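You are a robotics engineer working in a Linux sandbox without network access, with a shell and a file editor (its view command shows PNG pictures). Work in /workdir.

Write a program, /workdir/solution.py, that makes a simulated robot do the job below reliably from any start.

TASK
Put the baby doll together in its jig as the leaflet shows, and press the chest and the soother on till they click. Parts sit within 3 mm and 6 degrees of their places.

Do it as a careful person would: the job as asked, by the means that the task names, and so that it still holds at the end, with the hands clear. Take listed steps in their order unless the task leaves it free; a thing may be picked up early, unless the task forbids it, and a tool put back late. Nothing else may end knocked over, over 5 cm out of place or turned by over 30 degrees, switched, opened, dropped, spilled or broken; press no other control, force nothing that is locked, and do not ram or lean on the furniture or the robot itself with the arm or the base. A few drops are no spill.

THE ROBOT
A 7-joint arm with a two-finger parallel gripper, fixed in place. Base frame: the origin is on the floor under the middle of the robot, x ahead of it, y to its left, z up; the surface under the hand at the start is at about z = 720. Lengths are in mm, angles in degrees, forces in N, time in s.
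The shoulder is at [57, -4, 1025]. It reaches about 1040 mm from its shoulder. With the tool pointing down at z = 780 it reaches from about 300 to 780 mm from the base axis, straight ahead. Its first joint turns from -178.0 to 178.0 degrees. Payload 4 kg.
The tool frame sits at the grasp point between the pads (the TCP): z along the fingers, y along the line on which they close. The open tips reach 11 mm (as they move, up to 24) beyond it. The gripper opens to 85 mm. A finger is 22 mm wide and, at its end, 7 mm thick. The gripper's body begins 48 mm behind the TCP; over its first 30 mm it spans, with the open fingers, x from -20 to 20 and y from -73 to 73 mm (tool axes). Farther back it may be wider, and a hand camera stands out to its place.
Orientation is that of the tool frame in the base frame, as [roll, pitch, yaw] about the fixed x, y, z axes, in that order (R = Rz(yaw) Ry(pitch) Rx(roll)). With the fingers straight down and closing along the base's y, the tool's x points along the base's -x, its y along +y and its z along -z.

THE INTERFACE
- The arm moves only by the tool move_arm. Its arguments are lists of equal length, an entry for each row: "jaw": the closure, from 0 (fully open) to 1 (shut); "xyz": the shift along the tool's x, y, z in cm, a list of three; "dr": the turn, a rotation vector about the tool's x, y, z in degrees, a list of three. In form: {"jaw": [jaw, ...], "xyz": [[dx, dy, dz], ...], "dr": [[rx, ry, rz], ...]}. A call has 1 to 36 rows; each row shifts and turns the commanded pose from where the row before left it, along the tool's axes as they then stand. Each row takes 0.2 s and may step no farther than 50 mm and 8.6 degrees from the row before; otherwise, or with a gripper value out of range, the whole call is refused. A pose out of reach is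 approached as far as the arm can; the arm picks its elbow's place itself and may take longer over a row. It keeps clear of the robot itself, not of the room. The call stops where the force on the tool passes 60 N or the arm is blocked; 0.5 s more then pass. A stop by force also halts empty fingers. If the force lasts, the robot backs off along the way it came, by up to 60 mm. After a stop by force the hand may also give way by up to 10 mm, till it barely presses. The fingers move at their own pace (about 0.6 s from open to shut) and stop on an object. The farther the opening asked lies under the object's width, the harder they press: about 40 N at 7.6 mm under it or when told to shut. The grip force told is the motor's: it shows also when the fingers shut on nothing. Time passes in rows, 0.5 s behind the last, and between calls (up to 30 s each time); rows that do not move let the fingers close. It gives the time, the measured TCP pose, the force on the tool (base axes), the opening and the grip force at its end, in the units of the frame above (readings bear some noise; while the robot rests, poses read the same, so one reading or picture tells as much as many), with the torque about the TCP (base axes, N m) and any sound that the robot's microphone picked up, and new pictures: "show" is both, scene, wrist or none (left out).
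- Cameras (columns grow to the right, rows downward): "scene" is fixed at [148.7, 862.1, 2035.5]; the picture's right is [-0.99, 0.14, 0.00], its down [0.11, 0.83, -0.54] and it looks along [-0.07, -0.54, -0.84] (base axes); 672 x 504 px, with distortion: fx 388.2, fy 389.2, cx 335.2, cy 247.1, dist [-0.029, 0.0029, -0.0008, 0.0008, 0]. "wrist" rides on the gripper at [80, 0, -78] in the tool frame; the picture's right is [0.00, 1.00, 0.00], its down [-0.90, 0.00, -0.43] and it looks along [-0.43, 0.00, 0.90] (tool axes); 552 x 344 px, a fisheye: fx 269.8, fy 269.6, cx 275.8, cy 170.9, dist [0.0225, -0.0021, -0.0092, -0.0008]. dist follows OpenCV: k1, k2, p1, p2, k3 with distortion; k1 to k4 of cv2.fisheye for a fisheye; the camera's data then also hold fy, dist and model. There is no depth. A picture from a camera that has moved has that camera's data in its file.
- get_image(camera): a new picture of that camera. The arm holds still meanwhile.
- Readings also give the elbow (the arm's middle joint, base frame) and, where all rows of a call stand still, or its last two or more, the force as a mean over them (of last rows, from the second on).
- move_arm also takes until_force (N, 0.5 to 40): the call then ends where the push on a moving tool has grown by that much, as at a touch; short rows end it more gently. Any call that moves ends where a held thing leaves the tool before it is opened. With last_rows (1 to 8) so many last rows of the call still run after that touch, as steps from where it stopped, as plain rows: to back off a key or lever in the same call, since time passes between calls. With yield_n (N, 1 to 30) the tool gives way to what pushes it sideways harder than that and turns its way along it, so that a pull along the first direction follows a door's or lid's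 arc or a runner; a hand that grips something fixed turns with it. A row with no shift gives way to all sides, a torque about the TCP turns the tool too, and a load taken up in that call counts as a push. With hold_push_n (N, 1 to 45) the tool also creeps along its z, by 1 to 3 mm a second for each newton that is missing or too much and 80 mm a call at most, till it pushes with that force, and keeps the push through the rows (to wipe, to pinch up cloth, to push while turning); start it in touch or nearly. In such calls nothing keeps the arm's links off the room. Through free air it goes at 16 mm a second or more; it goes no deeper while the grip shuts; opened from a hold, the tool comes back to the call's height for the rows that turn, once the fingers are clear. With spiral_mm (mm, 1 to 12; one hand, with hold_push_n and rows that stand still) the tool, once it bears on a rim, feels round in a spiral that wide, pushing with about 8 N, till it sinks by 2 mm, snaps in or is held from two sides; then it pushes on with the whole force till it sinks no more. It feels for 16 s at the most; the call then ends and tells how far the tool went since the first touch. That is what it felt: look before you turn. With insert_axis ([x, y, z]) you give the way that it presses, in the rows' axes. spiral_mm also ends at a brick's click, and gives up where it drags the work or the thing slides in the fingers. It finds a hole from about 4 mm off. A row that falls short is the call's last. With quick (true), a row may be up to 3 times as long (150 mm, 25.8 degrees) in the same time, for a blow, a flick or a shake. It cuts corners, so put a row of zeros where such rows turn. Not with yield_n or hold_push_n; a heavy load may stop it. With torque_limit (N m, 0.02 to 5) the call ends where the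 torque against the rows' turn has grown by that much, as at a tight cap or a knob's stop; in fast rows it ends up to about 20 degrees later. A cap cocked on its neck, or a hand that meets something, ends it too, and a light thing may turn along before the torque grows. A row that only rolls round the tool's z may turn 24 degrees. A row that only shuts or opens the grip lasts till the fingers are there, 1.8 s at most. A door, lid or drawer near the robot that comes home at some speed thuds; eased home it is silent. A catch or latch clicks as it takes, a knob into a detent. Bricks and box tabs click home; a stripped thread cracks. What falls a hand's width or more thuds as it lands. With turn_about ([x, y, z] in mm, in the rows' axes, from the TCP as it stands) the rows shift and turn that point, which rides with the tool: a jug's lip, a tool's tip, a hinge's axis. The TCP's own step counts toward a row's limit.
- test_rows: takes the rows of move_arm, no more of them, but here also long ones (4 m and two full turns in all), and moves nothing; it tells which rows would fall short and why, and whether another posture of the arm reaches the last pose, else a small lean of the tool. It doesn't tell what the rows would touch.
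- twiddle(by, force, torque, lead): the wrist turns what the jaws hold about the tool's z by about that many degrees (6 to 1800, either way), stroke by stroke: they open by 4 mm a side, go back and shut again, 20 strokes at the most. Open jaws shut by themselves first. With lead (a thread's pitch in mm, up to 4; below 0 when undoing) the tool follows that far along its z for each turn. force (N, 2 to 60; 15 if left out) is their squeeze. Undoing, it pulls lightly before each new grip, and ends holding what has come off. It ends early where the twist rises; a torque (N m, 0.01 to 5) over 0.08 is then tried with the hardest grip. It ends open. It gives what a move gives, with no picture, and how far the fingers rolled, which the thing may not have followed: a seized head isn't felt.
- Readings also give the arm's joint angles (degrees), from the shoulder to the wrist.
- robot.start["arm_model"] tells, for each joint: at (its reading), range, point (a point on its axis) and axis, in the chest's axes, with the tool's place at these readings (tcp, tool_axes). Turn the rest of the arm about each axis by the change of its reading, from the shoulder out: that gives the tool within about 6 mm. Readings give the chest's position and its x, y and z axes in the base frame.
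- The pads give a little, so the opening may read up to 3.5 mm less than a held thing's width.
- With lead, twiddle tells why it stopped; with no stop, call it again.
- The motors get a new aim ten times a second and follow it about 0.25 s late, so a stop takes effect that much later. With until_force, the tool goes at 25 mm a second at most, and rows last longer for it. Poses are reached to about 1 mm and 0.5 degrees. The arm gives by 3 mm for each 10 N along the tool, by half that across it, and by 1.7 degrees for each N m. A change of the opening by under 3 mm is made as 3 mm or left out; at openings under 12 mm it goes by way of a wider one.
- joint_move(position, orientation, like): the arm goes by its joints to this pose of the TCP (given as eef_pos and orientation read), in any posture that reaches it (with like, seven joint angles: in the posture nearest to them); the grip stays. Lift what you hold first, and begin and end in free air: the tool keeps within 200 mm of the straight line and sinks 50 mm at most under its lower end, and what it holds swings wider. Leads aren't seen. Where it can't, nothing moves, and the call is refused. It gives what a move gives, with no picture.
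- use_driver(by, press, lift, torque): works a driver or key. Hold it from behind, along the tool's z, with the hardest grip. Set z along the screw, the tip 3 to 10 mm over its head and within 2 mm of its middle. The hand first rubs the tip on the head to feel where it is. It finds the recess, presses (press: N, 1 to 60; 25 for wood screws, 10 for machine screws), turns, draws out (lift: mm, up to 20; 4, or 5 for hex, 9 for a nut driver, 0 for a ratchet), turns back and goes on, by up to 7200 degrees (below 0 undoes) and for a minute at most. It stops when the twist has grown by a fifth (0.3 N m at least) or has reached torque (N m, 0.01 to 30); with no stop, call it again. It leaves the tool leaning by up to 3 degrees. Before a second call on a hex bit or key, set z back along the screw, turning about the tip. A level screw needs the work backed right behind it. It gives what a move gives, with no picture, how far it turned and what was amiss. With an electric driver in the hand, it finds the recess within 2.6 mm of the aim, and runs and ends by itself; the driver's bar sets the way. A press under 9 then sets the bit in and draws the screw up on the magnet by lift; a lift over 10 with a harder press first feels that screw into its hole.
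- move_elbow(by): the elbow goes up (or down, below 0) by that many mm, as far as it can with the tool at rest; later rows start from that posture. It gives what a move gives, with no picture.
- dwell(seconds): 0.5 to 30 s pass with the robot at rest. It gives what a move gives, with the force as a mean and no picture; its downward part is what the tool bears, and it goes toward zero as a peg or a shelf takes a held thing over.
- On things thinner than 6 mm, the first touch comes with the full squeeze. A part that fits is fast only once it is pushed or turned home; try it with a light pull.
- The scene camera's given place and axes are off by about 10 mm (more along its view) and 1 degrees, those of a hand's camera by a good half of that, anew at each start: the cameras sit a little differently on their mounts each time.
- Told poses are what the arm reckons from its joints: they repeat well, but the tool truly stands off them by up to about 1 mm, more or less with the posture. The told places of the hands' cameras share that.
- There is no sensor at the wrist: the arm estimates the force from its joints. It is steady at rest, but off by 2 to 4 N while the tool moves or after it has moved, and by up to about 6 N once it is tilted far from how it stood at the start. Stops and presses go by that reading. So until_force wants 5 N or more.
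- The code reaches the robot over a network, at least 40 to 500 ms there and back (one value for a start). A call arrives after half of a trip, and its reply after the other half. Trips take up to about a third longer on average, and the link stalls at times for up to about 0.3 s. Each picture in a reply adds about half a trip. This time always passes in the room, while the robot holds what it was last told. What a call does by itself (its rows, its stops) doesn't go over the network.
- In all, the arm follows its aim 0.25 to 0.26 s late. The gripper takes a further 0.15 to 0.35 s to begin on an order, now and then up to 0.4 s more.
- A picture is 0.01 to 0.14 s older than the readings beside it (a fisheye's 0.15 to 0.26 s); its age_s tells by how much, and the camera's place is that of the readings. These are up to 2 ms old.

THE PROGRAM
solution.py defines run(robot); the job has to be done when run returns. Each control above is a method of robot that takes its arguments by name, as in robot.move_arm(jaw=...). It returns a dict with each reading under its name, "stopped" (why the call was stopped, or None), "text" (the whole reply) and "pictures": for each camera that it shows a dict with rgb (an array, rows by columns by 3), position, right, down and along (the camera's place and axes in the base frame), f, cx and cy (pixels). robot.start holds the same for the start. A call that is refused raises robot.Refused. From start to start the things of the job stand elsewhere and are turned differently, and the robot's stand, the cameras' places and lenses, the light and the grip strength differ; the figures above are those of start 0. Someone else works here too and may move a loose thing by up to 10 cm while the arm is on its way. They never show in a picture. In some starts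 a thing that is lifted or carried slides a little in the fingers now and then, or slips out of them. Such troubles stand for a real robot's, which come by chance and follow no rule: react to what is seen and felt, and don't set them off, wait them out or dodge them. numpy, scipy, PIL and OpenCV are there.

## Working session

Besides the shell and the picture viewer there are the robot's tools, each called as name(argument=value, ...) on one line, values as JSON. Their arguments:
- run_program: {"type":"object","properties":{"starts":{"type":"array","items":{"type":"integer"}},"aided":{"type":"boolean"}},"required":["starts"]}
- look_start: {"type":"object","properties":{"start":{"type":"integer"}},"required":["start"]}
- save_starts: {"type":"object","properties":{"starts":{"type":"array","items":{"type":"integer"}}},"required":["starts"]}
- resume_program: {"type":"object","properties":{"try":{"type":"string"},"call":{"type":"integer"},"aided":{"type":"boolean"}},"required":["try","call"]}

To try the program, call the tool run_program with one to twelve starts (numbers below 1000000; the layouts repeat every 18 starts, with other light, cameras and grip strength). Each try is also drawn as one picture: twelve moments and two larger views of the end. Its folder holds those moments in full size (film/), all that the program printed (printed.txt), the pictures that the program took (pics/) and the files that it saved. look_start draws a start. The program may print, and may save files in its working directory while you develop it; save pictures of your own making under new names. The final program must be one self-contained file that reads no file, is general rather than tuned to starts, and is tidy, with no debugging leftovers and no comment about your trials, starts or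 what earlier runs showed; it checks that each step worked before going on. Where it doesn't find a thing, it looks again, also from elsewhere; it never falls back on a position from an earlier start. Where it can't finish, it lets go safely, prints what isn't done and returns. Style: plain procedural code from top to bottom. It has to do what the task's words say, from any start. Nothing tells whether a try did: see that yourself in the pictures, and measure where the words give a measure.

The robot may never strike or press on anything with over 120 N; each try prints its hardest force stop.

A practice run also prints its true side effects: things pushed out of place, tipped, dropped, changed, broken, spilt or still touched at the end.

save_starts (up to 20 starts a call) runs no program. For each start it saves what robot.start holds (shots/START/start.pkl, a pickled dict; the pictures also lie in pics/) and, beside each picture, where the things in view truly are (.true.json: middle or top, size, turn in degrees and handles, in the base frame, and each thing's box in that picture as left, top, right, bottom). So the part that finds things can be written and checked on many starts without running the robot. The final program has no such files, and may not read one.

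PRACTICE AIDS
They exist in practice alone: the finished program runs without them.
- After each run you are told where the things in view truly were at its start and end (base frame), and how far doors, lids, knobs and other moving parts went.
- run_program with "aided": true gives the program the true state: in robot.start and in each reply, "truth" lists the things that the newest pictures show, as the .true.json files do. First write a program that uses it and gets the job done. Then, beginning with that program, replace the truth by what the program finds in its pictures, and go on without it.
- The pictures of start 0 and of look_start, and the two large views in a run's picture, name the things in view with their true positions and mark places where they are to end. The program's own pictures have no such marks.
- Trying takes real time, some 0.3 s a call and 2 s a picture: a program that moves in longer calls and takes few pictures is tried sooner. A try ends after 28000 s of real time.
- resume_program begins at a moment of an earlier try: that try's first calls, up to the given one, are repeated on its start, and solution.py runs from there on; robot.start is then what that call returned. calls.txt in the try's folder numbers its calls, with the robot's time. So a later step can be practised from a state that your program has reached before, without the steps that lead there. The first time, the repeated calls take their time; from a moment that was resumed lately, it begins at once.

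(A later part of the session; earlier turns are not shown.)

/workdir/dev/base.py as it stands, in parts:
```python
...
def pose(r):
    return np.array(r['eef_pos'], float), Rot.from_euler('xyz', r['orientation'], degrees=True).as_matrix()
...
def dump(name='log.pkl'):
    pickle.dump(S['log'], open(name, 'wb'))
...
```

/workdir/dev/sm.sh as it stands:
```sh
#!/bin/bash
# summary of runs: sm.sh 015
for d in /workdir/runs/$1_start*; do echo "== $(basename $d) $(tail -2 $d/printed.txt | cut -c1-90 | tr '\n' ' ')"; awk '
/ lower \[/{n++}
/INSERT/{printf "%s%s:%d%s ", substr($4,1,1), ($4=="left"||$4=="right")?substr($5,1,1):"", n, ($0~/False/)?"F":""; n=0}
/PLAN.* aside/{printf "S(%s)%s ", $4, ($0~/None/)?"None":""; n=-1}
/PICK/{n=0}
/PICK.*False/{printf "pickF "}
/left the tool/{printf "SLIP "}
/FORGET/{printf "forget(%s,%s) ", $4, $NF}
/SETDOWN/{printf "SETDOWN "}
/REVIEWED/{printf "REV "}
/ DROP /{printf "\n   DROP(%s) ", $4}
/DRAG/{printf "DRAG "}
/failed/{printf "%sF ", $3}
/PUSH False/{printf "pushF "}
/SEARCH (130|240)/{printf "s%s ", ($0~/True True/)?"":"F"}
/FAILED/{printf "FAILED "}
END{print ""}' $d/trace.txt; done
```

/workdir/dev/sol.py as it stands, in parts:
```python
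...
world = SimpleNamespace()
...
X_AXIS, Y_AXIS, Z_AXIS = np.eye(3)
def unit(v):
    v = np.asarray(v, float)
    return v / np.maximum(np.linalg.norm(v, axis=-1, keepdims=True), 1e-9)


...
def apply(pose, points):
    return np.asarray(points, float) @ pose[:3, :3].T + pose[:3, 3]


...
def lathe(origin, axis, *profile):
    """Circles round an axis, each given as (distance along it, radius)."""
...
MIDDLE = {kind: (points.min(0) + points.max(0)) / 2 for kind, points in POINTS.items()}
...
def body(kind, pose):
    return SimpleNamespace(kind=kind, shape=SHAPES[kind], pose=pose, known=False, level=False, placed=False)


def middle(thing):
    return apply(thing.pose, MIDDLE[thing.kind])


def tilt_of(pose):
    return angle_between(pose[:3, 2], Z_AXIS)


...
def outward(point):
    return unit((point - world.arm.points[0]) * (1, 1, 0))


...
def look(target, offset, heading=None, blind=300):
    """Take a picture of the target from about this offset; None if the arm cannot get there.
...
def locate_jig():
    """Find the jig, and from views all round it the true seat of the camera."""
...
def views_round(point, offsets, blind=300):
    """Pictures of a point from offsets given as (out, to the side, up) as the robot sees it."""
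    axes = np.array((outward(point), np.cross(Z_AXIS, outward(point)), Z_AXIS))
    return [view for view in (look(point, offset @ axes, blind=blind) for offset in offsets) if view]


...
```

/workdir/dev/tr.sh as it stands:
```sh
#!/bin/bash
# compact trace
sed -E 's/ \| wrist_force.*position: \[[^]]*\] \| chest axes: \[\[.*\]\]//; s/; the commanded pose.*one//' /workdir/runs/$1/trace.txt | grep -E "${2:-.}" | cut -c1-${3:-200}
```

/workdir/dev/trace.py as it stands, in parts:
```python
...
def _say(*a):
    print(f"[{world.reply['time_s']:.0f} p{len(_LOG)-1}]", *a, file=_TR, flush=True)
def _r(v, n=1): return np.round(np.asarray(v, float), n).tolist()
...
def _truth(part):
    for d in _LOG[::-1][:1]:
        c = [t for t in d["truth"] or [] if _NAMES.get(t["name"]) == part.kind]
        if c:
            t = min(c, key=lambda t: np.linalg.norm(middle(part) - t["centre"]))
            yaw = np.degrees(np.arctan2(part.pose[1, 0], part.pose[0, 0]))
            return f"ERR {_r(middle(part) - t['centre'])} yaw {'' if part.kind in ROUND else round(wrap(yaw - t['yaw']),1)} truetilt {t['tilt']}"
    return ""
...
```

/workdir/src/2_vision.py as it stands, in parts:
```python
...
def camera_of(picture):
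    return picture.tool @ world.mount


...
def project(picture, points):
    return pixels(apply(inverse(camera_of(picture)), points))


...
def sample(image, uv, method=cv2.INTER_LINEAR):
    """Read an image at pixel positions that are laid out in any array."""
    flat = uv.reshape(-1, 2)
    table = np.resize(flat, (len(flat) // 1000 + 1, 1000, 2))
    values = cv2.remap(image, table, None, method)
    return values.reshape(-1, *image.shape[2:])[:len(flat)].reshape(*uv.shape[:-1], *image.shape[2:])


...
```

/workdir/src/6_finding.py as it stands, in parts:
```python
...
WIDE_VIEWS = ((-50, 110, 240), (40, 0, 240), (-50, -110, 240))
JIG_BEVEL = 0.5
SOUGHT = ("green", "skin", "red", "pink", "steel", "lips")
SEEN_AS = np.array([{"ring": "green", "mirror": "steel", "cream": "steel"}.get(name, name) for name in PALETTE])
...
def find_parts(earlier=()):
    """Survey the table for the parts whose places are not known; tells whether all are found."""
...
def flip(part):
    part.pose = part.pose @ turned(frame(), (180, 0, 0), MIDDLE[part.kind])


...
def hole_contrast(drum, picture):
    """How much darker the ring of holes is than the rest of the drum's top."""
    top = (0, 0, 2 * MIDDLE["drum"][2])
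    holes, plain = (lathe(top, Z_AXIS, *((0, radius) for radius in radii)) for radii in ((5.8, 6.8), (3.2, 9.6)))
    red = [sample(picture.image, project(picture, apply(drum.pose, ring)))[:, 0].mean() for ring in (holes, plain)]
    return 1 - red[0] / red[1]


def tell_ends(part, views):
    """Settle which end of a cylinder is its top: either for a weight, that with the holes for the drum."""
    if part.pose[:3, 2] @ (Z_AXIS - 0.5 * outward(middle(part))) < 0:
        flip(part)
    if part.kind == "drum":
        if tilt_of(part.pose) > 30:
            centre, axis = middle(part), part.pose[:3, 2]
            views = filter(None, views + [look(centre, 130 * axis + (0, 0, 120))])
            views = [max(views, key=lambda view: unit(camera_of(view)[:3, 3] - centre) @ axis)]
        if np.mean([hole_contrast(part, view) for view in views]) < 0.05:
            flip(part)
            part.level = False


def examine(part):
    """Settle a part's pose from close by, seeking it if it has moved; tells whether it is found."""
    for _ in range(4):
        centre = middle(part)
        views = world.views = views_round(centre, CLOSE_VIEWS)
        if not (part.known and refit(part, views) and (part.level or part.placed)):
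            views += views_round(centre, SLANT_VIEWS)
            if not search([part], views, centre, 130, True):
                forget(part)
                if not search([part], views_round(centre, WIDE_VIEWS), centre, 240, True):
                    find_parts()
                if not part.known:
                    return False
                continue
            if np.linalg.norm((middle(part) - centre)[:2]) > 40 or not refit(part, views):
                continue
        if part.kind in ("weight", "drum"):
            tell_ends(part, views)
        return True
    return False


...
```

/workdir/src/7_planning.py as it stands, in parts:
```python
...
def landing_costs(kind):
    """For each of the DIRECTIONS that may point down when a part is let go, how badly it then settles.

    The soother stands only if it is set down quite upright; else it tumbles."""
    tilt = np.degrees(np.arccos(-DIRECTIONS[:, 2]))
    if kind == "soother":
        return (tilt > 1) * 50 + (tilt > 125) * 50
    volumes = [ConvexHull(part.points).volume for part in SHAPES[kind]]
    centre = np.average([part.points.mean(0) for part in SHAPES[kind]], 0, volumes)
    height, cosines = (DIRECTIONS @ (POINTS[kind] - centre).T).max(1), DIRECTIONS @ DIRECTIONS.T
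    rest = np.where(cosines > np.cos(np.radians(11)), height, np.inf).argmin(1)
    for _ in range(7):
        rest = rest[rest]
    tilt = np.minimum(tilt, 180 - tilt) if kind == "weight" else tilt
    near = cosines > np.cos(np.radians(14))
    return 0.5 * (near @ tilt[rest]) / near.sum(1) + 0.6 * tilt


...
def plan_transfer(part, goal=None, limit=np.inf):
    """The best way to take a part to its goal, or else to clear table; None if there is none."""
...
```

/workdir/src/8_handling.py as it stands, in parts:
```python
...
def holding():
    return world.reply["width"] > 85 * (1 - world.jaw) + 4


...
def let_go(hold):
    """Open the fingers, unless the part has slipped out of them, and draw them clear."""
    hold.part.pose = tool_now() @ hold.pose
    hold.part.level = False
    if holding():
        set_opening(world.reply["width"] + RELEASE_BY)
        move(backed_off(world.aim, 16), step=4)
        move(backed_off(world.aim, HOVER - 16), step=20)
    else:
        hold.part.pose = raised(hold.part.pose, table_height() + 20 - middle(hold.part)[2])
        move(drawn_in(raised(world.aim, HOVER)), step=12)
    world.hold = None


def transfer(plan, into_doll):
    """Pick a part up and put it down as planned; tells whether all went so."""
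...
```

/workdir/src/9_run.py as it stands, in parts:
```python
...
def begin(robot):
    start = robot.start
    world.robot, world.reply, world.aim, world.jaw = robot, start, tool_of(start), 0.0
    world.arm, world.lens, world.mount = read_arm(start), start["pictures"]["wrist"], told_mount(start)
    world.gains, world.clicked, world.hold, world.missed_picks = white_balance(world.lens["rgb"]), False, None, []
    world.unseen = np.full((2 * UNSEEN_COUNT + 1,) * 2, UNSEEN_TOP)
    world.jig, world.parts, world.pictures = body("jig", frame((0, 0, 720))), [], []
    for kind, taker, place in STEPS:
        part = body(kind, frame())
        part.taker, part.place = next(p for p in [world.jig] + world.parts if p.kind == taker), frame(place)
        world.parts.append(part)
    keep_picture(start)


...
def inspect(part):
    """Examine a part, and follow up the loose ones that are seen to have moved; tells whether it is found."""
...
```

```bash
cd /workdir; cp -r src /tmp/src_022; python3 - <<'EOF'
import re
p='src/6_finding.py'; s=open(p).read()
old=s[s.index('def tell_ends(part, views):'):s.index('def examine(part):')]
new='''def face_width(weight, picture):
    """The width of the flat face inside the bevel on a weight's top."""
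    radii = np.arange(4.5, 9, 0.1)
    rings = lathe((0, 0, 2 * MIDDLE["weight"][2]), Z_AXIS, *((0, radius) for radius in radii))
    colours = sample(picture.image, project(picture, apply(weight.pose, rings)), cv2.INTER_CUBIC)
    colours = colours.reshape(len(radii), -1, 3)
    slope = cv2.blur(np.linalg.norm(colours[2:] - colours[:-2], axis=-1), (3, 3))
    peaks = slope[1:-1] >= np.maximum(np.maximum(slope[:-2], slope[2:]), np.maximum(0.4 * slope.max(0), 3))
    peaks[-1] = True
    return np.sort(radii[2:-2][peaks.argmax(0)].reshape(2, -1).sum(0))[1:7].mean()


def weight_upside_down(weight, views):
    """Whether the end with the wide lead-in bevel was taken for the top. This shows only when it stands.

    Once one face has been found narrow, any that is clearly wider passes for the top."""
    if not weight.level:
        return weight.pose[:3, 2] @ weight.released_top < -0.3
    width = np.mean([face_width(weight, view) for view in views])
    if width >= weight.least_face:
        return False
    weight.least_face = min(weight.least_face, width + 0.6) - 0.1
    return True


def drum_upside_down(drum, views):
    """Whether the end without holes was taken for the top."""
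    if tilt_of(drum.pose) > 30:
        centre, axis = middle(drum), drum.pose[:3, 2]
        views = filter(None, views + [look(centre, 130 * axis + (0, 0, 120))])
        views = [max(views, key=lambda view: unit(camera_of(view)[:3, 3] - centre) @ axis)]
    return np.mean([hole_contrast(drum, view) for view in views]) < 0.05


def tell_ends(part, views):
    """Settle which end of a cylinder is its top."""
    if part.pose[:3, 2] @ (Z_AXIS - 0.5 * outward(middle(part))) < 0:
        flip(part)
    if (drum_upside_down if part.kind == "drum" else weight_upside_down)(part, views):
        flip(part)
        part.level = False


'''
s=s.replace(old,new); open(p,'w').write(s)
p='src/7_planning.py'; s=open(p).read()
s=s.replace('''    tilt = np.minimum(tilt, 180 - tilt) if kind == "weight" else tilt
''',''); open(p,'w').write(s)
p='src/8_handling.py'; s=open(p).read()
s=s.replace('''    hold.part.level = False
    if holding():''','''    hold.part.level, hold.part.released_top = False, hold.part.pose[:3, 2]
    if holding():'''); open(p,'w').write(s)
p='src/9_run.py'; s=open(p).read()
s=s.replace('''        world.parts.append(part)
''','''        part.released_top, part.least_face = Z_AXIS, NARROW_FACE
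        world.parts.append(part)
'''); open(p,'w').write(s)
p='src/6_finding.py'; s=open(p).read()
s=s.replace('JIG_BEVEL = 0.5\n','JIG_BEVEL, NARROW_FACE = 0.5, 13.45\n'); open(p,'w').write(s)
EOF
cat > dev/wexp.py <<'EOF'


# ---- dev only: weight end experiment
_OFFS = [(0, 25, 120), (0, -25, 120), (0, 60, 115), (0, -60, 115), (-60, 0, 115), (40, 0, 120)]
_REC = []
def assemble():
    locate_jig()
    find_parts(world.pictures[1:])
    part = max(world.parts[1:3], key=lambda p: tilt_of(p.pose))
    for cycle in range(3):
        for k in range(6):
            if not inspect(part):
                return "lost"
            if abs(part.pose[2, 2]) > 0.99:
                break
            plan = plan_transfer(part)
            if plan: transfer(plan, False)
        judged_down = part.pose[2, 2] < 0
        up = body("weight", part.pose.copy())
        if judged_down: flip(up)
        first = [v.index for v in world.views]
        tr = _truth(up)
        vs = [views_round(middle(part), [o]) for o in _OFFS]
        _say("WEXP", "judged down" if judged_down else "judged up", tr, _r([face_width(up, v) for v in world.views], 2), _r([face_width(up, v[0]) if v else 0 for v in vs], 2))
        _REC.append(dict(pose=up.pose.copy(), first=first, extra=[v[0].index if v else None for v in vs], truth=tr))
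        _pk.dump(_REC, open("wexp.pkl", "wb"))
        if cycle == 2: break
        part.least_face = NARROW_FACE
        if not judged_down:
            flip(part); part.level = False
        for k in range(4):
            plan = plan_transfer(part)
            if plan and transfer(plan, False): break
            inspect(part)
            if part.level: flip(part); part.level = False
    return None
EOF
dev/build.sh dev/rec.py dev/trace.py dev/wexp.py; rm /tmp/wdata.pkl; df -h /workdir | tail -1
```

```text
2155 solution.py
/dev/vda        252G   13G   69G  16% /
```

run_program(starts=[37,38,39,40,41,42,43,44,45,46,50,53], aided=true)

```text
start 37: the program ran to its end; ended at 584 s after 203 calls; force stops 0; side effects: none; picture: runs/023_start37/film.png
truly, at the start (base frame, mm): doll back middle [586.0, 180.0, 732.0], turned -108.0 degrees; right doll leg middle [494.0, -153.0, 736.0], turned 61.0 degrees; right doll arm middle [764.0, 152.0, 729.0], turned -171.0 degrees; left doll leg middle [607.0, -259.0, 736.0], turned -105.0 degrees; left doll arm middle [686.0, 181.0, 729.0], turned 98.0 degrees; doll head middle [559.0, 40.0, 750.0], turned 11.0 degrees; steel weight middle [753.0, -30.0, 733.0], turned 37.0 degrees; steel weight middle [550.0, -227.0, 733.0], turned -158.0 degrees; voice drum middle [715.0, -144.0, 738.0], turned -58.0 degrees; doll chest middle [620.0, 305.0, 728.0], turned 65.0 degrees; soother middle [686.0, -24.0, 734.0], turned 151.0 degrees
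truly, at the end (base frame, mm): doll back middle [586.0, 180.0, 732.0], turned -108.0 degrees; right doll leg middle [493.0, -153.0, 736.0], turned 64.0 degrees; right doll arm middle [764.0, 152.0, 729.0], turned -171.0 degrees; left doll leg middle [607.0, -259.0, 736.0], turned -105.0 degrees; left doll arm middle [686.0, 181.0, 729.0], turned 98.0 degrees; doll head middle [559.0, 40.0, 750.0], turned 11.0 degrees; steel weight middle [753.0, -30.0, 733.0], turned 37.0 degrees; steel weight middle [511.0, -261.0, 733.0], turned -46.0 degrees; voice drum middle [715.0, -144.0, 738.0], turned -58.0 degrees; doll chest middle [620.0, 305.0, 728.0], turned 65.0 degrees; soother middle [686.0, -24.0, 734.0], turned 151.0 degrees; headboard middle [648.0, -445.0, 773.0], turned -90.0 degrees; parts holder middle [738.0, -295.0, 726.0], turned -90.0 degrees; footboard middle [648.0, -495.0, 773.0], turned -90.0 degrees; peg holder middle [648.0, -516.0, 728.0], turned -90.0 degrees; spindle middle [618.0, -545.0, 767.0], turned -90.0 degrees
The doll is together; the chest and the soother have clicked.
cpu 63 sim 583.8 pics 75

start 38: the program ran to its end; ended at 465 s after 159 calls; force stops 0; side effects: none; picture: runs/023_start38/film.png
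truly, at the start (base frame, mm): doll back middle [516.0, 255.0, 732.0], turned 81.0 degrees; right doll leg middle [468.0, 149.0, 736.0], turned 80.0 degrees; right doll arm middle [395.0, 335.0, 729.0], turned -59.0 degrees; left doll leg middle [572.0, -17.0, 736.0], turned -92.0 degrees; left doll arm middle [629.0, 431.0, 729.0], turned -80.0 degrees; doll head middle [818.0, 429.0, 750.0], turned -46.0 degrees; steel weight middle [831.0, -122.0, 733.0], turned -79.0 degrees; steel weight middle [699.0, -51.0, 733.0], turned -15.0 degrees; voice drum middle [471.0, -15.0, 733.0], turned -107.0 degrees; doll chest middle [719.0, 481.0, 728.0], turned 80.0 degrees
truly, at the end (base frame, mm): doll back middle [516.0, 255.0, 732.0], turned 81.0 degrees; right doll leg middle [468.0, 149.0, 736.0], turned 80.0 degrees; right doll arm middle [395.0, 335.0, 729.0], turned -59.0 degrees; left doll leg middle [572.0, -17.0, 736.0], turned -92.0 degrees; left doll arm middle [629.0, 431.0, 729.0], turned -80.0 degrees; doll head middle [818.0, 429.0, 750.0], turned -46.0 degrees; steel weight middle [521.0, -128.0, 733.0], turned -97.0 degrees; steel weight middle [699.0, -51.0, 733.0], turned -15.0 degrees; voice drum middle [471.0, -15.0, 733.0], turned -107.0 degrees; doll chest middle [719.0, 481.0, 728.0], turned 80.0 degrees; soother middle [600.0, 101.0, 734.0], turned -135.0 degrees; headboard middle [648.0, -196.0, 773.0], turned -90.0 degrees; footboard middle [648.0, -245.0, 773.0], turned -90.0 degrees; spindle middle [618.0, -295.0, 767.0], turned -90.0 degrees; peg holder middle [648.0, -266.0, 728.0], turned -90.0 degrees; parts holder middle [738.0, -45.0, 726.0], turned -90.0 degrees
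The doll is together; the chest and the soother have clicked.
cpu 42 sim 464.6 pics 51

start 39: the program ran to its end; ended at 412 s after 157 calls; force stops 0; side effects: none; picture: runs/023_start39/film.png
truly, at the start (base frame, mm): doll back middle [599.0, 335.0, 732.0], turned 69.0 degrees; right doll leg middle [498.0, -146.0, 736.0], turned -70.0 degrees; right doll arm middle [636.0, 233.0, 729.0], turned 100.0 degrees; left doll leg middle [638.0, -221.0, 736.0], turned -86.0 degrees; left doll arm middle [732.0, 285.0, 729.0], turned 106.0 degrees; doll head middle [465.0, 146.0, 750.0], turned -159.0 degrees; steel weight middle [823.0, -225.0, 733.0], turned -76.0 degrees; steel weight middle [692.0, -111.0, 733.0], turned 174.0 degrees; voice drum middle [765.0, -38.0, 733.0], turned 78.0 degrees; doll chest middle [523.0, 20.0, 728.0], turned 1.0 degrees
truly, at the end (base frame, mm): doll back middle [599.0, 335.0, 732.0], turned 69.0 degrees; right doll leg middle [498.0, -146.0, 736.0], turned -70.0 degrees; right doll arm middle [636.0, 233.0, 729.0], turned 100.0 degrees; left doll leg middle [638.0, -221.0, 736.0], turned -86.0 degrees; left doll arm middle [732.0, 285.0, 729.0], turned 106.0 degrees; doll head middle [465.0, 146.0, 750.0], turned -159.0 degrees; steel weight middle [550.0, -260.0, 733.0], turned -19.0 degrees; steel weight middle [692.0, -111.0, 733.0], turned 174.0 degrees; voice drum middle [765.0, -38.0, 733.0], turned 78.0 degrees; doll chest middle [523.0, 20.0, 728.0], turned 1.0 degrees; soother middle [731.0, -88.0, 728.0], turned -172.0 degrees; headboard middle [648.0, -345.0, 773.0], turned -90.0 degrees; footboard middle [648.0, -395.0, 773.0], turned -90.0 degrees; spindle middle [618.0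, -445.0, 767.0], turned -90.0 degrees; peg holder middle [648.0, -416.0, 728.0], turned -90.0 degrees; parts holder middle [738.0, -195.0, 726.0], turned -90.0 degrees
The doll is together; the chest and the soother have clicked.
cpu 45 sim 411.8 pics 51

start 40: the program ran to its end; ended at 426 s after 161 calls; force stops 0; side effects: none; picture: runs/023_start40/film.png
truly, at the start (base frame, mm): doll back middle [478.0, 47.0, 732.0], turned 140.0 degrees; right doll leg middle [519.0, -173.0, 736.0], turned -155.0 degrees; right doll arm middle [620.0, 261.0, 729.0], turned -175.0 degrees; left doll leg middle [633.0, -185.0, 736.0], turned -97.0 degrees; left doll arm middle [511.0, 296.0, 729.0], turned -152.0 degrees; doll head middle [723.0, 322.0, 750.0], turned 177.0 degrees; steel weight middle [635.0, -295.0, 733.0], turned -132.0 degrees; steel weight middle [728.0, -145.0, 745.0], turned 171.0 degrees; voice drum middle [698.0, -206.0, 733.0], turned -176.0 degrees; doll chest middle [496.0, 181.0, 728.0], turned -43.0 degrees; soother middle [518.0, -27.0, 728.0], turned 172.0 degrees; headboard middle [648.0, -345.0, 773.0], turned -90.0 degrees; spindle middle [618.0, -445.0, 767.0], turned -90.0 degrees; footboard middle [648.0, -395.0, 773.0], turned -90.0 degrees; spindle middle [618.0, -491.0, 767.0], turned -90.0 degrees; peg holder middle [648.0, -416.0, 728.0], turned -90.0 degrees
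truly, at the end (base frame, mm): doll back middle [478.0, 47.0, 732.0], turned 140.0 degrees; right doll leg middle [519.0, -173.0, 736.0], turned -155.0 degrees; right doll arm middle [620.0, 261.0, 729.0], turned -175.0 degrees; left doll leg middle [633.0, -185.0, 736.0], turned -97.0 degrees; left doll arm middle [511.0, 296.0, 729.0], turned -152.0 degrees; doll head middle [723.0, 322.0, 750.0], turned 177.0 degrees; steel weight middle [635.0, -295.0, 733.0], turned -132.0 degrees; steel weight middle [480.0, -271.0, 733.0], turned 169.0 degrees; voice drum middle [698.0, -206.0, 733.0], turned -176.0 degrees; doll chest middle [496.0, 181.0, 728.0], turned -43.0 degrees; soother middle [518.0, -27.0, 728.0], turned 172.0 degrees; headboard middle [648.0, -345.0, 773.0], turned -90.0 degrees; footboard middle [648.0, -395.0, 773.0], turned -90.0 degrees; peg holder middle [648.0, -416.0, 728.0], turned -90.0 degrees; spindle middle [678.0, -445.0, 767.0], turned -90.0 degrees; parts holder middle [743.0, -217.0, 726.0], turned -69.0 degrees
The doll is together; the chest and the soother have clicked.
cpu 46 sim 425.8 pics 57

start 41: the program ran to its end; ended at 433 s after 143 calls; force stops 0; side effects: none; picture: runs/023_start41/film.png
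truly, at the start (base frame, mm): doll back middle [390.0, 287.0, 732.0], turned 47.0 degrees; right doll leg middle [393.0, 24.0, 736.0], turned 53.0 degrees; right doll arm middle [455.0, 174.0, 729.0], turned 10.0 degrees; left doll leg middle [616.0, -144.0, 736.0], turned -109.0 degrees; left doll arm middle [787.0, 383.0, 729.0], turned 10.0 degrees; doll head middle [544.0, 51.0, 750.0], turned -62.0 degrees; steel weight middle [773.0, -45.0, 733.0], turned 137.0 degrees; steel weight middle [729.0, -44.0, 733.0], turned -30.0 degrees; voice drum middle [582.0, -65.0, 733.0], turned 107.0 degrees; doll chest middle [635.0, 322.0, 728.0], turned -54.0 degrees; soother middle [458.0, -256.0, 728.0], turned 83.0 degrees
truly, at the end (base frame, mm): doll back middle [390.0, 287.0, 732.0], turned 47.0 degrees; right doll leg middle [393.0, 24.0, 736.0], turned 53.0 degrees; right doll arm middle [455.0, 174.0, 729.0], turned 10.0 degrees; left doll leg middle [616.0, -144.0, 736.0], turned -109.0 degrees; doll head middle [544.0, 51.0, 750.0], turned -62.0 degrees; steel weight middle [773.0, -45.0, 733.0], turned 137.0 degrees; steel weight middle [521.0, -150.0, 733.0], turned -43.0 degrees; voice drum middle [582.0, -65.0, 733.0], turned 107.0 degrees; doll chest middle [635.0, 322.0, 728.0], turned -54.0 degrees; soother middle [458.0, -256.0, 728.0], turned 83.0 degrees; headboard middle [648.0, -295.0, 773.0], turned -90.0 degrees; parts holder middle [738.0, -145.0, 726.0], turned -90.0 degrees; footboard middle [648.0, -345.0, 773.0], turned -90.0 degrees; spindle middle [618.0, -395.0, 767.0], turned -90.0 degrees; peg holder middle [648.0, -366.0, 728.0], turned -90.0 degrees; spindle middle [678.0, -395.0, 767.0], turned -90.0 degrees
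The doll is together; the chest and the soother have clicked.
cpu 49 sim 432.7 pics 47

start 42: the program ran to its end; ended at 323 s after 124 calls; force stops 0; side effects: none; picture: runs/023_start42/film.png
truly, at the start (base frame, mm): doll back middle [563.0, 486.0, 732.0], turned 44.0 degrees; right doll leg middle [494.0, -65.0, 736.0], turned -52.0 degrees; right doll arm middle [778.0, 294.0, 729.0], turned -150.0 degrees; left doll leg middle [637.0, -76.0, 736.0], turned -110.0 degrees; left doll arm middle [533.0, 244.0, 729.0], turned 157.0 degrees; doll head middle [408.0, 320.0, 750.0], turned 30.0 degrees; steel weight middle [676.0, 217.0, 745.0], turned 133.0 degrees; steel weight middle [781.0, 215.0, 733.0], turned 69.0 degrees; voice drum middle [573.0, -100.0, 733.0], turned 13.0 degrees; doll chest middle [696.0, 394.0, 728.0], turned 17.0 degrees; soother middle [657.0, 14.0, 728.0], turned 133.0 degrees
truly, at the end (base frame, mm): doll back middle [563.0, 486.0, 732.0], turned 44.0 degrees; right doll leg middle [494.0, -65.0, 736.0], turned -52.0 degrees; right doll arm middle [778.0, 294.0, 729.0], turned -150.0 degrees; left doll leg middle [637.0, -76.0, 736.0], turned -110.0 degrees; left doll arm middle [533.0, 244.0, 729.0], turned 157.0 degrees; doll head middle [408.0, 320.0, 750.0], turned 30.0 degrees; steel weight middle [676.0, 217.0, 745.0], turned 133.0 degrees; steel weight middle [560.0, -1.0, 728.0], turned 151.0 degrees; voice drum middle [573.0, -100.0, 733.0], turned 13.0 degrees; doll chest middle [696.0, 394.0, 728.0], turned 17.0 degrees; soother middle [657.0, 14.0, 728.0], turned 133.0 degrees; red tape gun middle [652.0, 804.0, 749.0], turned 10.0 degrees
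Not done: lost.
cpu 53 sim 322.6 pics 55

start 43: the program ran to its end; ended at 463 s after 174 calls; force stops 0; side effects: none; picture: runs/023_start43/film.png
truly, at the start (base frame, mm): doll back middle [388.0, 96.0, 732.0], turned -72.0 degrees; right doll leg middle [472.0, -136.0, 736.0], turned -129.0 degrees; right doll arm middle [496.0, 109.0, 729.0], turned -71.0 degrees; left doll leg middle [651.0, -181.0, 736.0], turned -117.0 degrees; left doll arm middle [677.0, 248.0, 729.0], turned -69.0 degrees; doll head middle [576.0, 262.0, 750.0], turned 6.0 degrees; steel weight middle [606.0, -22.0, 738.0], turned -94.0 degrees; steel weight middle [697.0, -293.0, 733.0], turned 135.0 degrees; voice drum middle [794.0, -332.0, 733.0], turned 59.0 degrees; doll chest middle [742.0, 399.0, 728.0], turned 64.0 degrees; soother middle [582.0, -161.0, 728.0], turned -54.0 degrees
truly, at the end (base frame, mm): doll back middle [388.0, 96.0, 732.0], turned -72.0 degrees; right doll leg middle [472.0, -136.0, 736.0], turned -129.0 degrees; right doll arm middle [496.0, 109.0, 729.0], turned -71.0 degrees; left doll leg middle [651.0, -181.0, 736.0], turned -117.0 degrees; left doll arm middle [677.0, 248.0, 729.0], turned -69.0 degrees; doll head middle [576.0, 262.0, 750.0], turned 6.0 degrees; steel weight middle [510.0, -229.0, 728.0], turned 180.0 degrees; steel weight middle [697.0, -293.0, 733.0], turned 135.0 degrees; voice drum middle [794.0, -332.0, 733.0], turned 59.0 degrees; doll chest middle [742.0, 399.0, 728.0], turned 64.0 degrees; soother middle [582.0, -161.0, 728.0], turned -54.0 degrees; headboard middle [648.0, -345.0, 773.0], turned -90.0 degrees; spindle middle [618.0, -445.0, 767.0], turned -90.0 degrees; footboard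 middle [648.0, -395.0, 773.0], turned -90.0 degrees; spindle middle [618.0, -491.0, 767.0], turned -90.0 degrees; peg holder middle [648.0, -416.0, 728.0], turned -90.0 degrees
Not done: lost.
cpu 60 sim 462.7 pics 69

start 44: the program ran to its end; ended at 412 s after 139 calls; force stops 0; side effects: none; picture: runs/023_start44/film.png
truly, at the start (base frame, mm): doll back middle [589.0, 155.0, 732.0], turned 51.0 degrees; right doll leg middle [553.0, -250.0, 736.0], turned -67.0 degrees; right doll arm middle [723.0, 173.0, 729.0], turned 175.0 degrees; left doll leg middle [657.0, -333.0, 736.0], turned -77.0 degrees; left doll arm middle [771.0, 63.0, 729.0], turned 174.0 degrees; doll head middle [741.0, 252.0, 750.0], turned -176.0 degrees; steel weight middle [651.0, 2.0, 740.0], turned -94.0 degrees; steel weight middle [470.0, -151.0, 733.0], turned 138.0 degrees; voice drum middle [739.0, -129.0, 738.0], turned 155.0 degrees; doll chest middle [491.0, -16.0, 728.0], turned 169.0 degrees; soother middle [583.0, -86.0, 734.0], turned 109.0 degrees
truly, at the end (base frame, mm): doll back middle [589.0, 155.0, 732.0], turned 51.0 degrees; right doll leg middle [553.0, -250.0, 736.0], turned -67.0 degrees; right doll arm middle [723.0, 173.0, 729.0], turned 175.0 degrees; left doll leg middle [657.0, -333.0, 736.0], turned -77.0 degrees; left doll arm middle [771.0, 63.0, 729.0], turned 174.0 degrees; doll head middle [741.0, 252.0, 750.0], turned -176.0 degrees; steel weight middle [459.0, -250.0, 733.0], turned -104.0 degrees; steel weight middle [470.0, -151.0, 733.0], turned 138.0 degrees; voice drum middle [739.0, -129.0, 738.0], turned 155.0 degrees; doll chest middle [491.0, -16.0, 728.0], turned 169.0 degrees; soother middle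 [583.0, -86.0, 734.0], turned 109.0 degrees; headboard middle [648.0, -445.0, 773.0], turned -90.0 degrees; parts holder middle [738.0, -295.0, 726.0], turned -90.0 degrees; peg holder middle [648.0, -516.0, 728.0], turned -90.0 degrees
The doll is together; the chest and the soother have clicked.
cpu 36 sim 412.3 pics 47

start 45: the program ran to its end; ended at 456 s after 185 calls; force stops 0; side effects: none; picture: runs/023_start45/film.png
truly, at the start (base frame, mm): doll back middle [532.0, 381.0, 732.0], turned 34.0 degrees; right doll leg middle [457.0, -170.0, 736.0], turned 16.0 degrees; right doll arm middle [741.0, 324.0, 729.0], turned 85.0 degrees; left doll leg middle [615.0, -142.0, 736.0], turned -64.0 degrees; left doll arm middle [550.0, 64.0, 729.0], turned 114.0 degrees; doll head middle [502.0, -24.0, 750.0], turned -10.0 degrees; steel weight middle [478.0, 65.0, 733.0], turned 104.0 degrees; steel weight middle [821.0, -204.0, 733.0], turned -84.0 degrees; voice drum middle [780.0, 85.0, 733.0], turned 126.0 degrees; doll chest middle [405.0, 173.0, 728.0], turned 31.0 degrees; soother middle [589.0, 6.0, 734.0], turned 93.0 degrees
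truly, at the end (base frame, mm): doll back middle [532.0, 381.0, 732.0], turned 34.0 degrees; right doll leg middle [457.0, -170.0, 736.0], turned 16.0 degrees; right doll arm middle [741.0, 324.0, 729.0], turned 85.0 degrees; left doll leg middle [615.0, -142.0, 736.0], turned -64.0 degrees; left doll arm middle [550.0, 64.0, 729.0], turned 114.0 degrees; doll head middle [502.0, -24.0, 750.0], turned -10.0 degrees; steel weight middle [501.0, 249.0, 733.0], turned 161.0 degrees; steel weight middle [821.0, -204.0, 733.0], turned -84.0 degrees; voice drum middle [780.0, 85.0, 733.0], turned 126.0 degrees; doll chest middle [405.0, 173.0, 728.0], turned 31.0 degrees; soother middle [589.0, 6.0, 734.0], turned 93.0 degrees
The doll is together; the chest and the soother have clicked.
cpu 53 sim 456.1 pics 65

start 46: the program ran to its end; ended at 442 s after 168 calls; force stops 0; side effects: none; picture: runs/023_start46/film.png
truly, at the start (base frame, mm): doll back middle [488.0, 346.0, 732.0], turned -21.0 degrees; right doll leg middle [458.0, -126.0, 736.0], turned 49.0 degrees; right doll arm middle [535.0, 125.0, 729.0], turned -161.0 degrees; left doll leg middle [626.0, -235.0, 736.0], turned -101.0 degrees; left doll arm middle [713.0, 267.0, 729.0], turned 143.0 degrees; doll head middle [603.0, 273.0, 750.0], turned 70.0 degrees; steel weight middle [535.0, 11.0, 733.0], turned 21.0 degrees; steel weight middle [724.0, 20.0, 738.0], turned 56.0 degrees; voice drum middle [723.0, -59.0, 738.0], turned -8.0 degrees; doll chest middle [833.0, 297.0, 728.0], turned 90.0 degrees; soother middle [584.0, -5.0, 734.0], turned 99.0 degrees; parts holder middle [738.0, -195.0, 726.0], turned -90.0 degrees; headboard middle [648.0, -345.0, 773.0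], turned -90.0 degrees; footboard middle [648.0, -395.0, 773.0], turned -90.0 degrees; leaflet middle [931.0, -16.0, 853.0], turned -91.0 degrees
truly, at the end (base frame, mm): doll back middle [488.0, 346.0, 732.0], turned -21.0 degrees; right doll leg middle [458.0, -126.0, 736.0], turned 49.0 degrees; right doll arm middle [535.0, 125.0, 729.0], turned -161.0 degrees; left doll leg middle [626.0, -235.0, 736.0], turned -101.0 degrees; left doll arm middle [713.0, 267.0, 729.0], turned 143.0 degrees; doll head middle [603.0, 273.0, 750.0], turned 70.0 degrees; steel weight middle [535.0, 11.0, 733.0], turned 21.0 degrees; steel weight middle [531.0, -251.0, 733.0], turned 41.0 degrees; voice drum middle [723.0, -59.0, 738.0], turned -8.0 degrees; doll chest middle [833.0, 297.0, 728.0], turned 90.0 degrees; soother middle [584.0, -5.0, 734.0], turned 99.0 degrees; headboard middle [648.0, -345.0, 773.0], turned -90.0 degrees; footboard middle [648.0, -395.0, 773.0], turned -90.0 degrees; spindle middle [618.0, -445.0, 767.0], turned -90.0 degrees; peg holder middle [648.0, -416.0, 728.0], turned -90.0 degrees; parts holder middle [738.0, -195.0, 726.0], turned -90.0 degrees
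The doll is together; the chest and the soother have clicked.
cpu 45 sim 442.4 pics 55

start 50: the program ran to its end; ended at 516 s after 171 calls; force stops 0; side effects: none; picture: runs/023_start50/film.png
truly, at the start (base frame, mm): doll back middle [561.0, 430.0, 732.0], turned 79.0 degrees; right doll leg middle [580.0, -75.0, 736.0], turned 121.0 degrees; right doll arm middle [511.0, 152.0, 729.0], turned -125.0 degrees; left doll leg middle [699.0, -31.0, 736.0], turned -98.0 degrees; left doll arm middle [562.0, 304.0, 729.0], turned -38.0 degrees; doll head middle [659.0, 385.0, 750.0], turned 96.0 degrees; steel weight middle [852.0, -138.0, 728.0], turned 90.0 degrees; steel weight middle [530.0, 64.0, 733.0], turned -148.0 degrees; voice drum middle [757.0, -75.0, 733.0], turned -126.0 degrees; doll chest middle [869.0, 434.0, 728.0], turned -100.0 degrees; soother middle [758.0, 183.0, 734.0], turned 18.0 degrees
truly, at the end (base frame, mm): doll back middle [561.0, 430.0, 732.0], turned 79.0 degrees; right doll leg middle [580.0, -75.0, 736.0], turned 121.0 degrees; right doll arm middle [511.0, 152.0, 729.0], turned -125.0 degrees; left doll leg middle [699.0, -31.0, 736.0], turned -98.0 degrees; left doll arm middle [562.0, 304.0, 729.0], turned -38.0 degrees; doll head middle [659.0, 385.0, 750.0], turned 96.0 degrees; steel weight middle [500.0, -172.0, 733.0], turned -95.0 degrees; steel weight middle [530.0, 64.0, 733.0], turned -148.0 degrees; voice drum middle [757.0, -75.0, 733.0], turned -126.0 degrees; doll chest middle [869.0, 434.0, 728.0], turned -100.0 degrees; headboard middle [698.0, -195.0, 773.0], turned -90.0 degrees; spindle middle [668.0, -295.0, 767.0], turned -90.0 degrees; footboard middle [698.0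, -245.0, 773.0], turned -90.0 degrees; peg holder middle [698.0, -266.0, 728.0], turned -90.0 degrees; parts holder middle [794.0, -56.0, 726.0], turned -87.0 degrees; cradle floor middle [708.0, -492.0, 738.0], turned -90.0 degrees
The doll is together; the chest and the soother have clicked.
cpu 54 sim 515.4 pics 56

start 53: the program ran to its end; ended at 436 s after 146 calls; force stops 0; side effects: none; picture: runs/023_start53/film.png
truly, at the start (base frame, mm): doll back middle [741.0, -160.0, 732.0], turned 131.0 degrees; right doll leg middle [429.0, -238.0, 736.0], turned -41.0 degrees; right doll arm middle [910.0, -215.0, 729.0], turned 127.0 degrees; left doll leg middle [383.0, -509.0, 736.0], turned -165.0 degrees; left doll arm middle [762.0, -304.0, 729.0], turned -69.0 degrees; doll head middle [670.0, 16.0, 750.0], turned 104.0 degrees; steel weight middle [305.0, -399.0, 733.0], turned 60.0 degrees; steel weight middle [646.0, -323.0, 745.0], turned 168.0 degrees; voice drum middle [429.0, -332.0, 733.0], turned 76.0 degrees; doll chest middle [607.0, -87.0, 728.0], turned -176.0 degrees; soother middle [372.0, -367.0, 728.0], turned 28.0 degrees
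truly, at the end (base frame, mm): doll back middle [741.0, -160.0, 732.0], turned 131.0 degrees; right doll leg middle [429.0, -238.0, 736.0], turned -41.0 degrees; right doll arm middle [910.0, -215.0, 729.0], turned 127.0 degrees; left doll leg middle [383.0, -509.0, 736.0], turned -165.0 degrees; left doll arm middle [762.0, -304.0, 729.0], turned -69.0 degrees; doll head middle [670.0, 16.0, 750.0], turned 104.0 degrees; steel weight middle [305.0, -399.0, 733.0], turned 60.0 degrees; steel weight middle [510.0, -180.0, 733.0], turned -3.0 degrees; voice drum middle [429.0, -332.0, 733.0], turned 76.0 degrees; doll chest middle [607.0, -87.0, 728.0], turned -176.0 degrees; soother middle [372.0, -367.0, 728.0], turned 28.0 degrees; parts holder middle [490.0, -554.0, 726.0], turned -135.0 degrees
The doll is together; the chest and the soother have clicked.
cpu 42 sim 435.8 pics 48
```

```bash
cd /workdir; grep -h WEXP runs/023_*/trace.txt | cut -c1-200; dev/sm.sh 023; dev/tr.sh 023_start42 "" 170 | tail -40
```

```text
[135 p20] WEXP judged up ERR [-0.8, 0.1, -0.2] yaw  truetilt 0 [13.83, 14.1] [14.0, 14.12, 13.97, 14.35, 13.82, 14.1]
[405 p57] WEXP judged down  [13.23, 13.07] [13.2, 13.37, 13.0, 13.65, 13.35, 13.25]
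[582 p74] WEXP judged up ERR [-1.1, 0.2, -0.2] yaw  truetilt 0 [13.9, 13.9] [14.15, 14.25, 13.67, 14.18, 14.08, 14.05]
[128 p20] WEXP judged up ERR [-0.0, -1.3, 0.1] yaw  truetilt 0 [13.98, 14.28] [13.88, 13.95, 14.12, 14.03, 14.02, 14.12]
[323 p37] WEXP judged down  [12.97, 13.43] [12.62, 12.93, 13.15, 13.28, 13.08, 12.88]
[463 p50] WEXP judged up ERR [-0.1, -0.7, 0.1] yaw  truetilt 0 [14.27, 13.72] [14.07, 13.97, 13.73, 13.95, 13.77, 13.05]
[113 p20] WEXP judged up ERR [-0.1, -0.3, 0.0] yaw  truetilt 0 [13.75, 13.83] [14.0, 13.67, 13.67, 13.8, 14.08, 13.25]
[279 p37] WEXP judged down ERR [-0.6, 0.2, 0.0] yaw  truetilt 180 [13.5, 12.6] [12.2, 13.08, 11.8, 13.25, 13.08, 13.38]
[411 p50] WEXP judged up ERR [-0.0, -0.5, 0.0] yaw  truetilt 0 [14.15, 13.53] [13.5, 13.8, 13.87, 14.03, 13.23, 14.2]
[126 p21] WEXP judged up ERR [0.6, 0.1, -1.1] yaw  truetilt 0 [14.78, 13.78, 14.22] [14.53, 15.1, 13.98, 13.95, 14.18, 14.78]
[259 p34] WEXP judged down ERR [-0.3, -0.3, 0.1] yaw  truetilt 180 [13.18, 13.1] [13.33, 13.33, 13.2, 13.22, 13.17, 13.48]
[424 p56] WEXP judged up ERR [0.5, -0.0, 0.1] yaw  truetilt 0 [14.13, 13.87] [14.47, 14.13, 14.05, 14.03, 14.2, 14.12]
[133 p20] WEXP judged up ERR [-0.5, -0.7, -0.3] yaw  truetilt 0 [14.27, 14.1] [14.43, 14.2, 14.05, 14.1, 14.08, 14.02]
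[291 p33] WEXP judged down ERR [-0.3, -0.3, -0.3] yaw  truetilt 180 [13.37, 13.08] [13.37, 13.32, 13.77, 13.33, 13.42, 13.48]
[431 p46] WEXP judged up ERR [-0.5, -0.7, -0.3] yaw  truetilt 0 [13.85, 14.08] [14.12, 14.22, 14.32, 14.2, 13.95, 14.1]
[119 p20] WEXP judged up ERR [0.4, -0.6, 0.2] yaw  truetilt 0 [13.73, 13.47] [13.72, 14.02, 14.08, 13.97, 14.2, 14.35]
[132 p20] WEXP judged up ERR [0.4, -0.0, 0.1] yaw  truetilt 0 [15.48, 13.47] [13.77, 13.8, 13.83, 13.68, 14.23, 14.08]
[312 p43] WEXP judged down ERR [-0.4, -0.5, -0.0] yaw  truetilt 180 [13.2, 12.97] [13.2, 13.3, 13.3, 13.13, 13.13, 13.42]
[129 p20] WEXP judged up ERR [-0.6, 0.2, -0.1] yaw  truetilt 0 [14.02, 14.23] [14.27, 14.6, 13.73, 14.25, 14.4, 13.93]
[276 p33] WEXP judged down  [13.4, 13.33] [13.42, 13.27, 13.3, 13.27, 13.2, 13.65]
[410 p46] WEXP judged up ERR [0.7, -0.2, 0.2] yaw  truetilt 0 [13.9, 13.92] [14.33, 14.07, 13.97, 13.93, 14.03, 14.2]
[124 p20] WEXP judged up ERR [0.3, 0.2, 0.2] yaw  truetilt 0 [13.52, 14.08] [14.0, 13.88, 13.9, 13.88, 13.75, 14.33]
[300 p45] WEXP judged down ERR [-0.1, 0.9, 0.2] yaw  truetilt 180 [13.28, 13.35] [13.37, 13.23, 13.15, 13.3, 13.25, 13.28]
[455 p64] WEXP judged up ERR [0.1, 0.8, 0.2] yaw  truetilt 0 [13.45, 14.37] [14.0, 14.12, 13.95, 13.97, 13.92, 14.13]
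[118 p20] WEXP judged up ERR [-0.6, -0.4, 0.3] yaw  truetilt 0 [13.87, 13.82] [14.12, 14.12, 14.15, 14.08, 14.28, 14.57]
[286 p37] WEXP judged up  [13.43, 13.53] [13.35, 13.4, 13.2, 13.33, 13.27, 13.37]
[440 p54] WEXP judged up ERR [0.3, -0.3, 0.2] yaw  truetilt 0 [13.93, 14.0] [14.17, 14.08, 14.05, 14.2, 14.15, 14.17]
[247 p29] WEXP judged down  [12.97, 13.03, 13.02] [13.27, 13.18, 13.28, 13.25, 13.07, 13.48]
[379 p42] WEXP judged up ERR [0.5, -0.3, -0.1] yaw  truetilt 0 [13.83, 13.82] [14.0, 14.07, 14.15, 13.97, 13.83, 14.48]
[514 p55] WEXP judged down ERR [0.1, -0.2, -0.1] yaw  truetilt 180 [12.85, 13.0] [13.4, 13.23, 13.38, 13.32, 13.12, 13.5]
[138 p21] WEXP judged up ERR [-0.1, -0.2, -0.3] yaw  truetilt 3 [14.4, 13.72, 14.07] [14.62, 13.87, 14.03, 13.83, 13.92, 14.63]
[290 p34] WEXP judged down  [12.97, 13.0] [13.28, 13.3, 13.1, 13.12, 13.05, 13.45]
[434 p47] WEXP judged up ERR [-0.1, 0.1, -0.0] yaw  truetilt 0 [13.83, 13.93] [14.12, 14.0, 13.93, 13.9, 14.15, 14.38]
== 023_start37 The doll is together; the chest and the soother have clicked. cpu 63 sim 583.8 pics 75 
S(weight) sF forget(weight,examine) s sF forget(weight,examine) sF sF forget(weight,examine) s s S(weight) S(weight) pickF s S(weight) s S(weight) 
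== 023_start38 The doll is together; the chest and the soother have clicked. cpu 42 sim 464.6 pics 51 
S(weight) s S(weight) pickF s S(weight) S(weight) s S(weight) 
== 023_start39 The doll is together; the chest and the soother have clicked. cpu 45 sim 411.8 pics 51 
S(weight) pickF s S(weight) s S(weight) S(weight) s S(weight) 
== 023_start40 The doll is together; the chest and the soother have clicked. cpu 46 sim 425.8 pics 57 
s S(weight) s S(weight) S(weight) s sF forget(weight,examine) s s S(weight) 
== 023_start41 The doll is together; the chest and the soother have clicked. cpu 49 sim 432.7 pics 47 
S(weight) s S(weight) S(weight) s S(weight) 
== 023_start42 Not done: lost. cpu 53 sim 322.6 pics 55 
S(weight) s sF forget(weight,examine) s sF forget(weight,examine) sF sF forget(weight,examine) sF 
== 023_start43 Not done: lost. cpu 60 sim 462.7 pics 69 
S(weight) s S(weight) pickF s S(weight) s s S(weight) sF forget(weight,examine) s sF forget(weight,examine) s sF forget(weight,examine) s sF forget(weight,examine) s 
== 023_start44 The doll is together; the chest and the soother have clicked. cpu 36 sim 412.3 pics 47 
S(weight) s S(weight) S(weight) s S(weight) 
== 023_start45 The doll is together; the chest and the soother have clicked. cpu 53 sim 456.1 pics 65 
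S(weight) sF forget(weight,examine) s sF forget(weight,examine) s s S(weight) S(weight) sF forget(weight,examine) s s S(weight) 
== 023_start46 The doll is together; the chest and the soother have clicked. cpu 45 sim 442.4 pics 55 
S(weight) pickF s S(weight) s S(weight) S(weight) s S(weight) pickF s S(weight) 
== 023_start50 The doll is together; the chest and the soother have clicked. cpu 54 sim 515.4 pics 56 
s S(weight) pickF s S(weight) s S(weight) s S(weight) S(weight) s S(weight) 
== 023_start53 The doll is together; the chest and the soother have clicked. cpu 42 sim 435.8 pics 48 
s S(weight) s S(weight) S(weight) s S(weight) 
[38 p6] CAL 0.83 [658.1, 192.7, 720.3] r[0.0, 0.0, -90.0] [74.3, -4.6, -71.0]
[63 p12] CAL 0.84 [658.1, 192.6, 720.2] r[0.0, 0.0, -90.1] [74.2, -4.6, -71.0]
[63 p12] SEARCH 480 False True 16s
[88 p14]   fit refit weight 2 sc 0.77 mv [0.5, -0.2, 0.1] [-0.0, 0.0, -0.0] ERR [0.4, -0.6, -0.3] yaw  truetilt 0
[88 p14]   fit set_level weight 2 sc 0.74 mv [0.0, 0.0, -0.0] [-0.0, -0.0, -0.0] ERR [0.4, -0.6, 0.2] yaw  truetilt 0
[88 p14] EXAM weight True level at [781.0, 214.0, 733.0] tilt 0
[119 p20] WEXP judged up ERR [0.4, -0.6, 0.2] yaw  truetilt 0 [13.73, 13.47] [13.72, 14.02, 14.08, 13.97, 14.2, 14.35]
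[119 p20] PLAN weight aside 6.1s cost 0 pick [766.0, 219.0, 748.0] h165 t36 grip [-16.0, -0.0, -2.2] place [568.0, 15.0, 744.0] h-120 t60 parttilt 84
[134 p21]   fit still_there weight 1 sc 0.66 mv [-1.0, -0.3, -0.0] [0.0, -0.0, -0.0] ERR [-0.6, -0.9, 0.2] yaw  truetilt 0
[141 p21] PICK weight True w 15.9 f 30.2
[159 p21]   lower [0.69, -0.96, 0.72] F [-0.8, -0.3, 2.5] w 15.9
[171 p21]   posture [11.0, 30.0, 6.0, 84.0, -4.0, 66.0, -110.0]
[179 p23]   fit refit weight 2 sc 0.50 mv [-0.7, -0.3, -3.6] [2.5, -1.0, 0.9] ERR [0.1, -0.4, -1.4] yaw  truetilt 90
[183 p24] SEARCH 130 True True 2s weight True t90 ERR [84.5, 85.5, 9.9] yaw  truetilt 90
[193 p26]   fit refit weight 2 sc 0.34 mv [2.5, 2.0, -1.3] [0.2, -0.0, 0.5] ERR [87.0, 87.5, 8.6] yaw  truetilt 90
[197 p27] SEARCH 130 True False 2s weight False t89 ERR [87.0, 87.5, 8.6] yaw  truetilt 90
[197 p27] FORGET weight examine
[209 p30] SEARCH 240 True True 4s weight True t86 ERR [87.2, 85.3, 5.4] yaw  truetilt 90
[221 p32]   fit refit weight 2 sc 0.33 mv [0.1, 1.4, 0.9] [-0.1, -0.0, 0.4] ERR [87.3, 86.7, 6.4] yaw  truetilt 90
[225 p33] SEARCH 130 True False 2s weight False t86 ERR [87.3, 86.7, 6.4] yaw  truetilt 90
[225 p33] FORGET weight examine
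[237 p36] SEARCH 240 True False 3s weight False t86 ERR [87.3, 86.7, 6.4] yaw  truetilt 90
[263 p42] SEARCH 480 False True 2s weight True t86 ERR [86.3, 85.7, 5.9] yaw  truetilt 90
[276 p44]   fit refit weight 2 sc 0.35 mv [0.9, 1.8, 1.9] [-1.3, 0.2, -1.7] ERR [87.2, 87.6, 7.8] yaw  truetilt 90
[280 p45] SEARCH 130 True False 2s weight False t87 ERR [87.2, 87.6, 7.8] yaw  truetilt 90
[280 p45] FORGET weight examine
[292 p48] SEARCH 240 True False 3s weight False t87 ERR [87.2, 87.6, 7.8] yaw  truetilt 90
[318 p54] SEARCH 480 False True 3s weight True t86 ERR [85.9, 85.4, 7.0] yaw  truetilt 90
[318 p54] EXAM weight False  at [646.0, 84.0, 735.0] tilt 86
```

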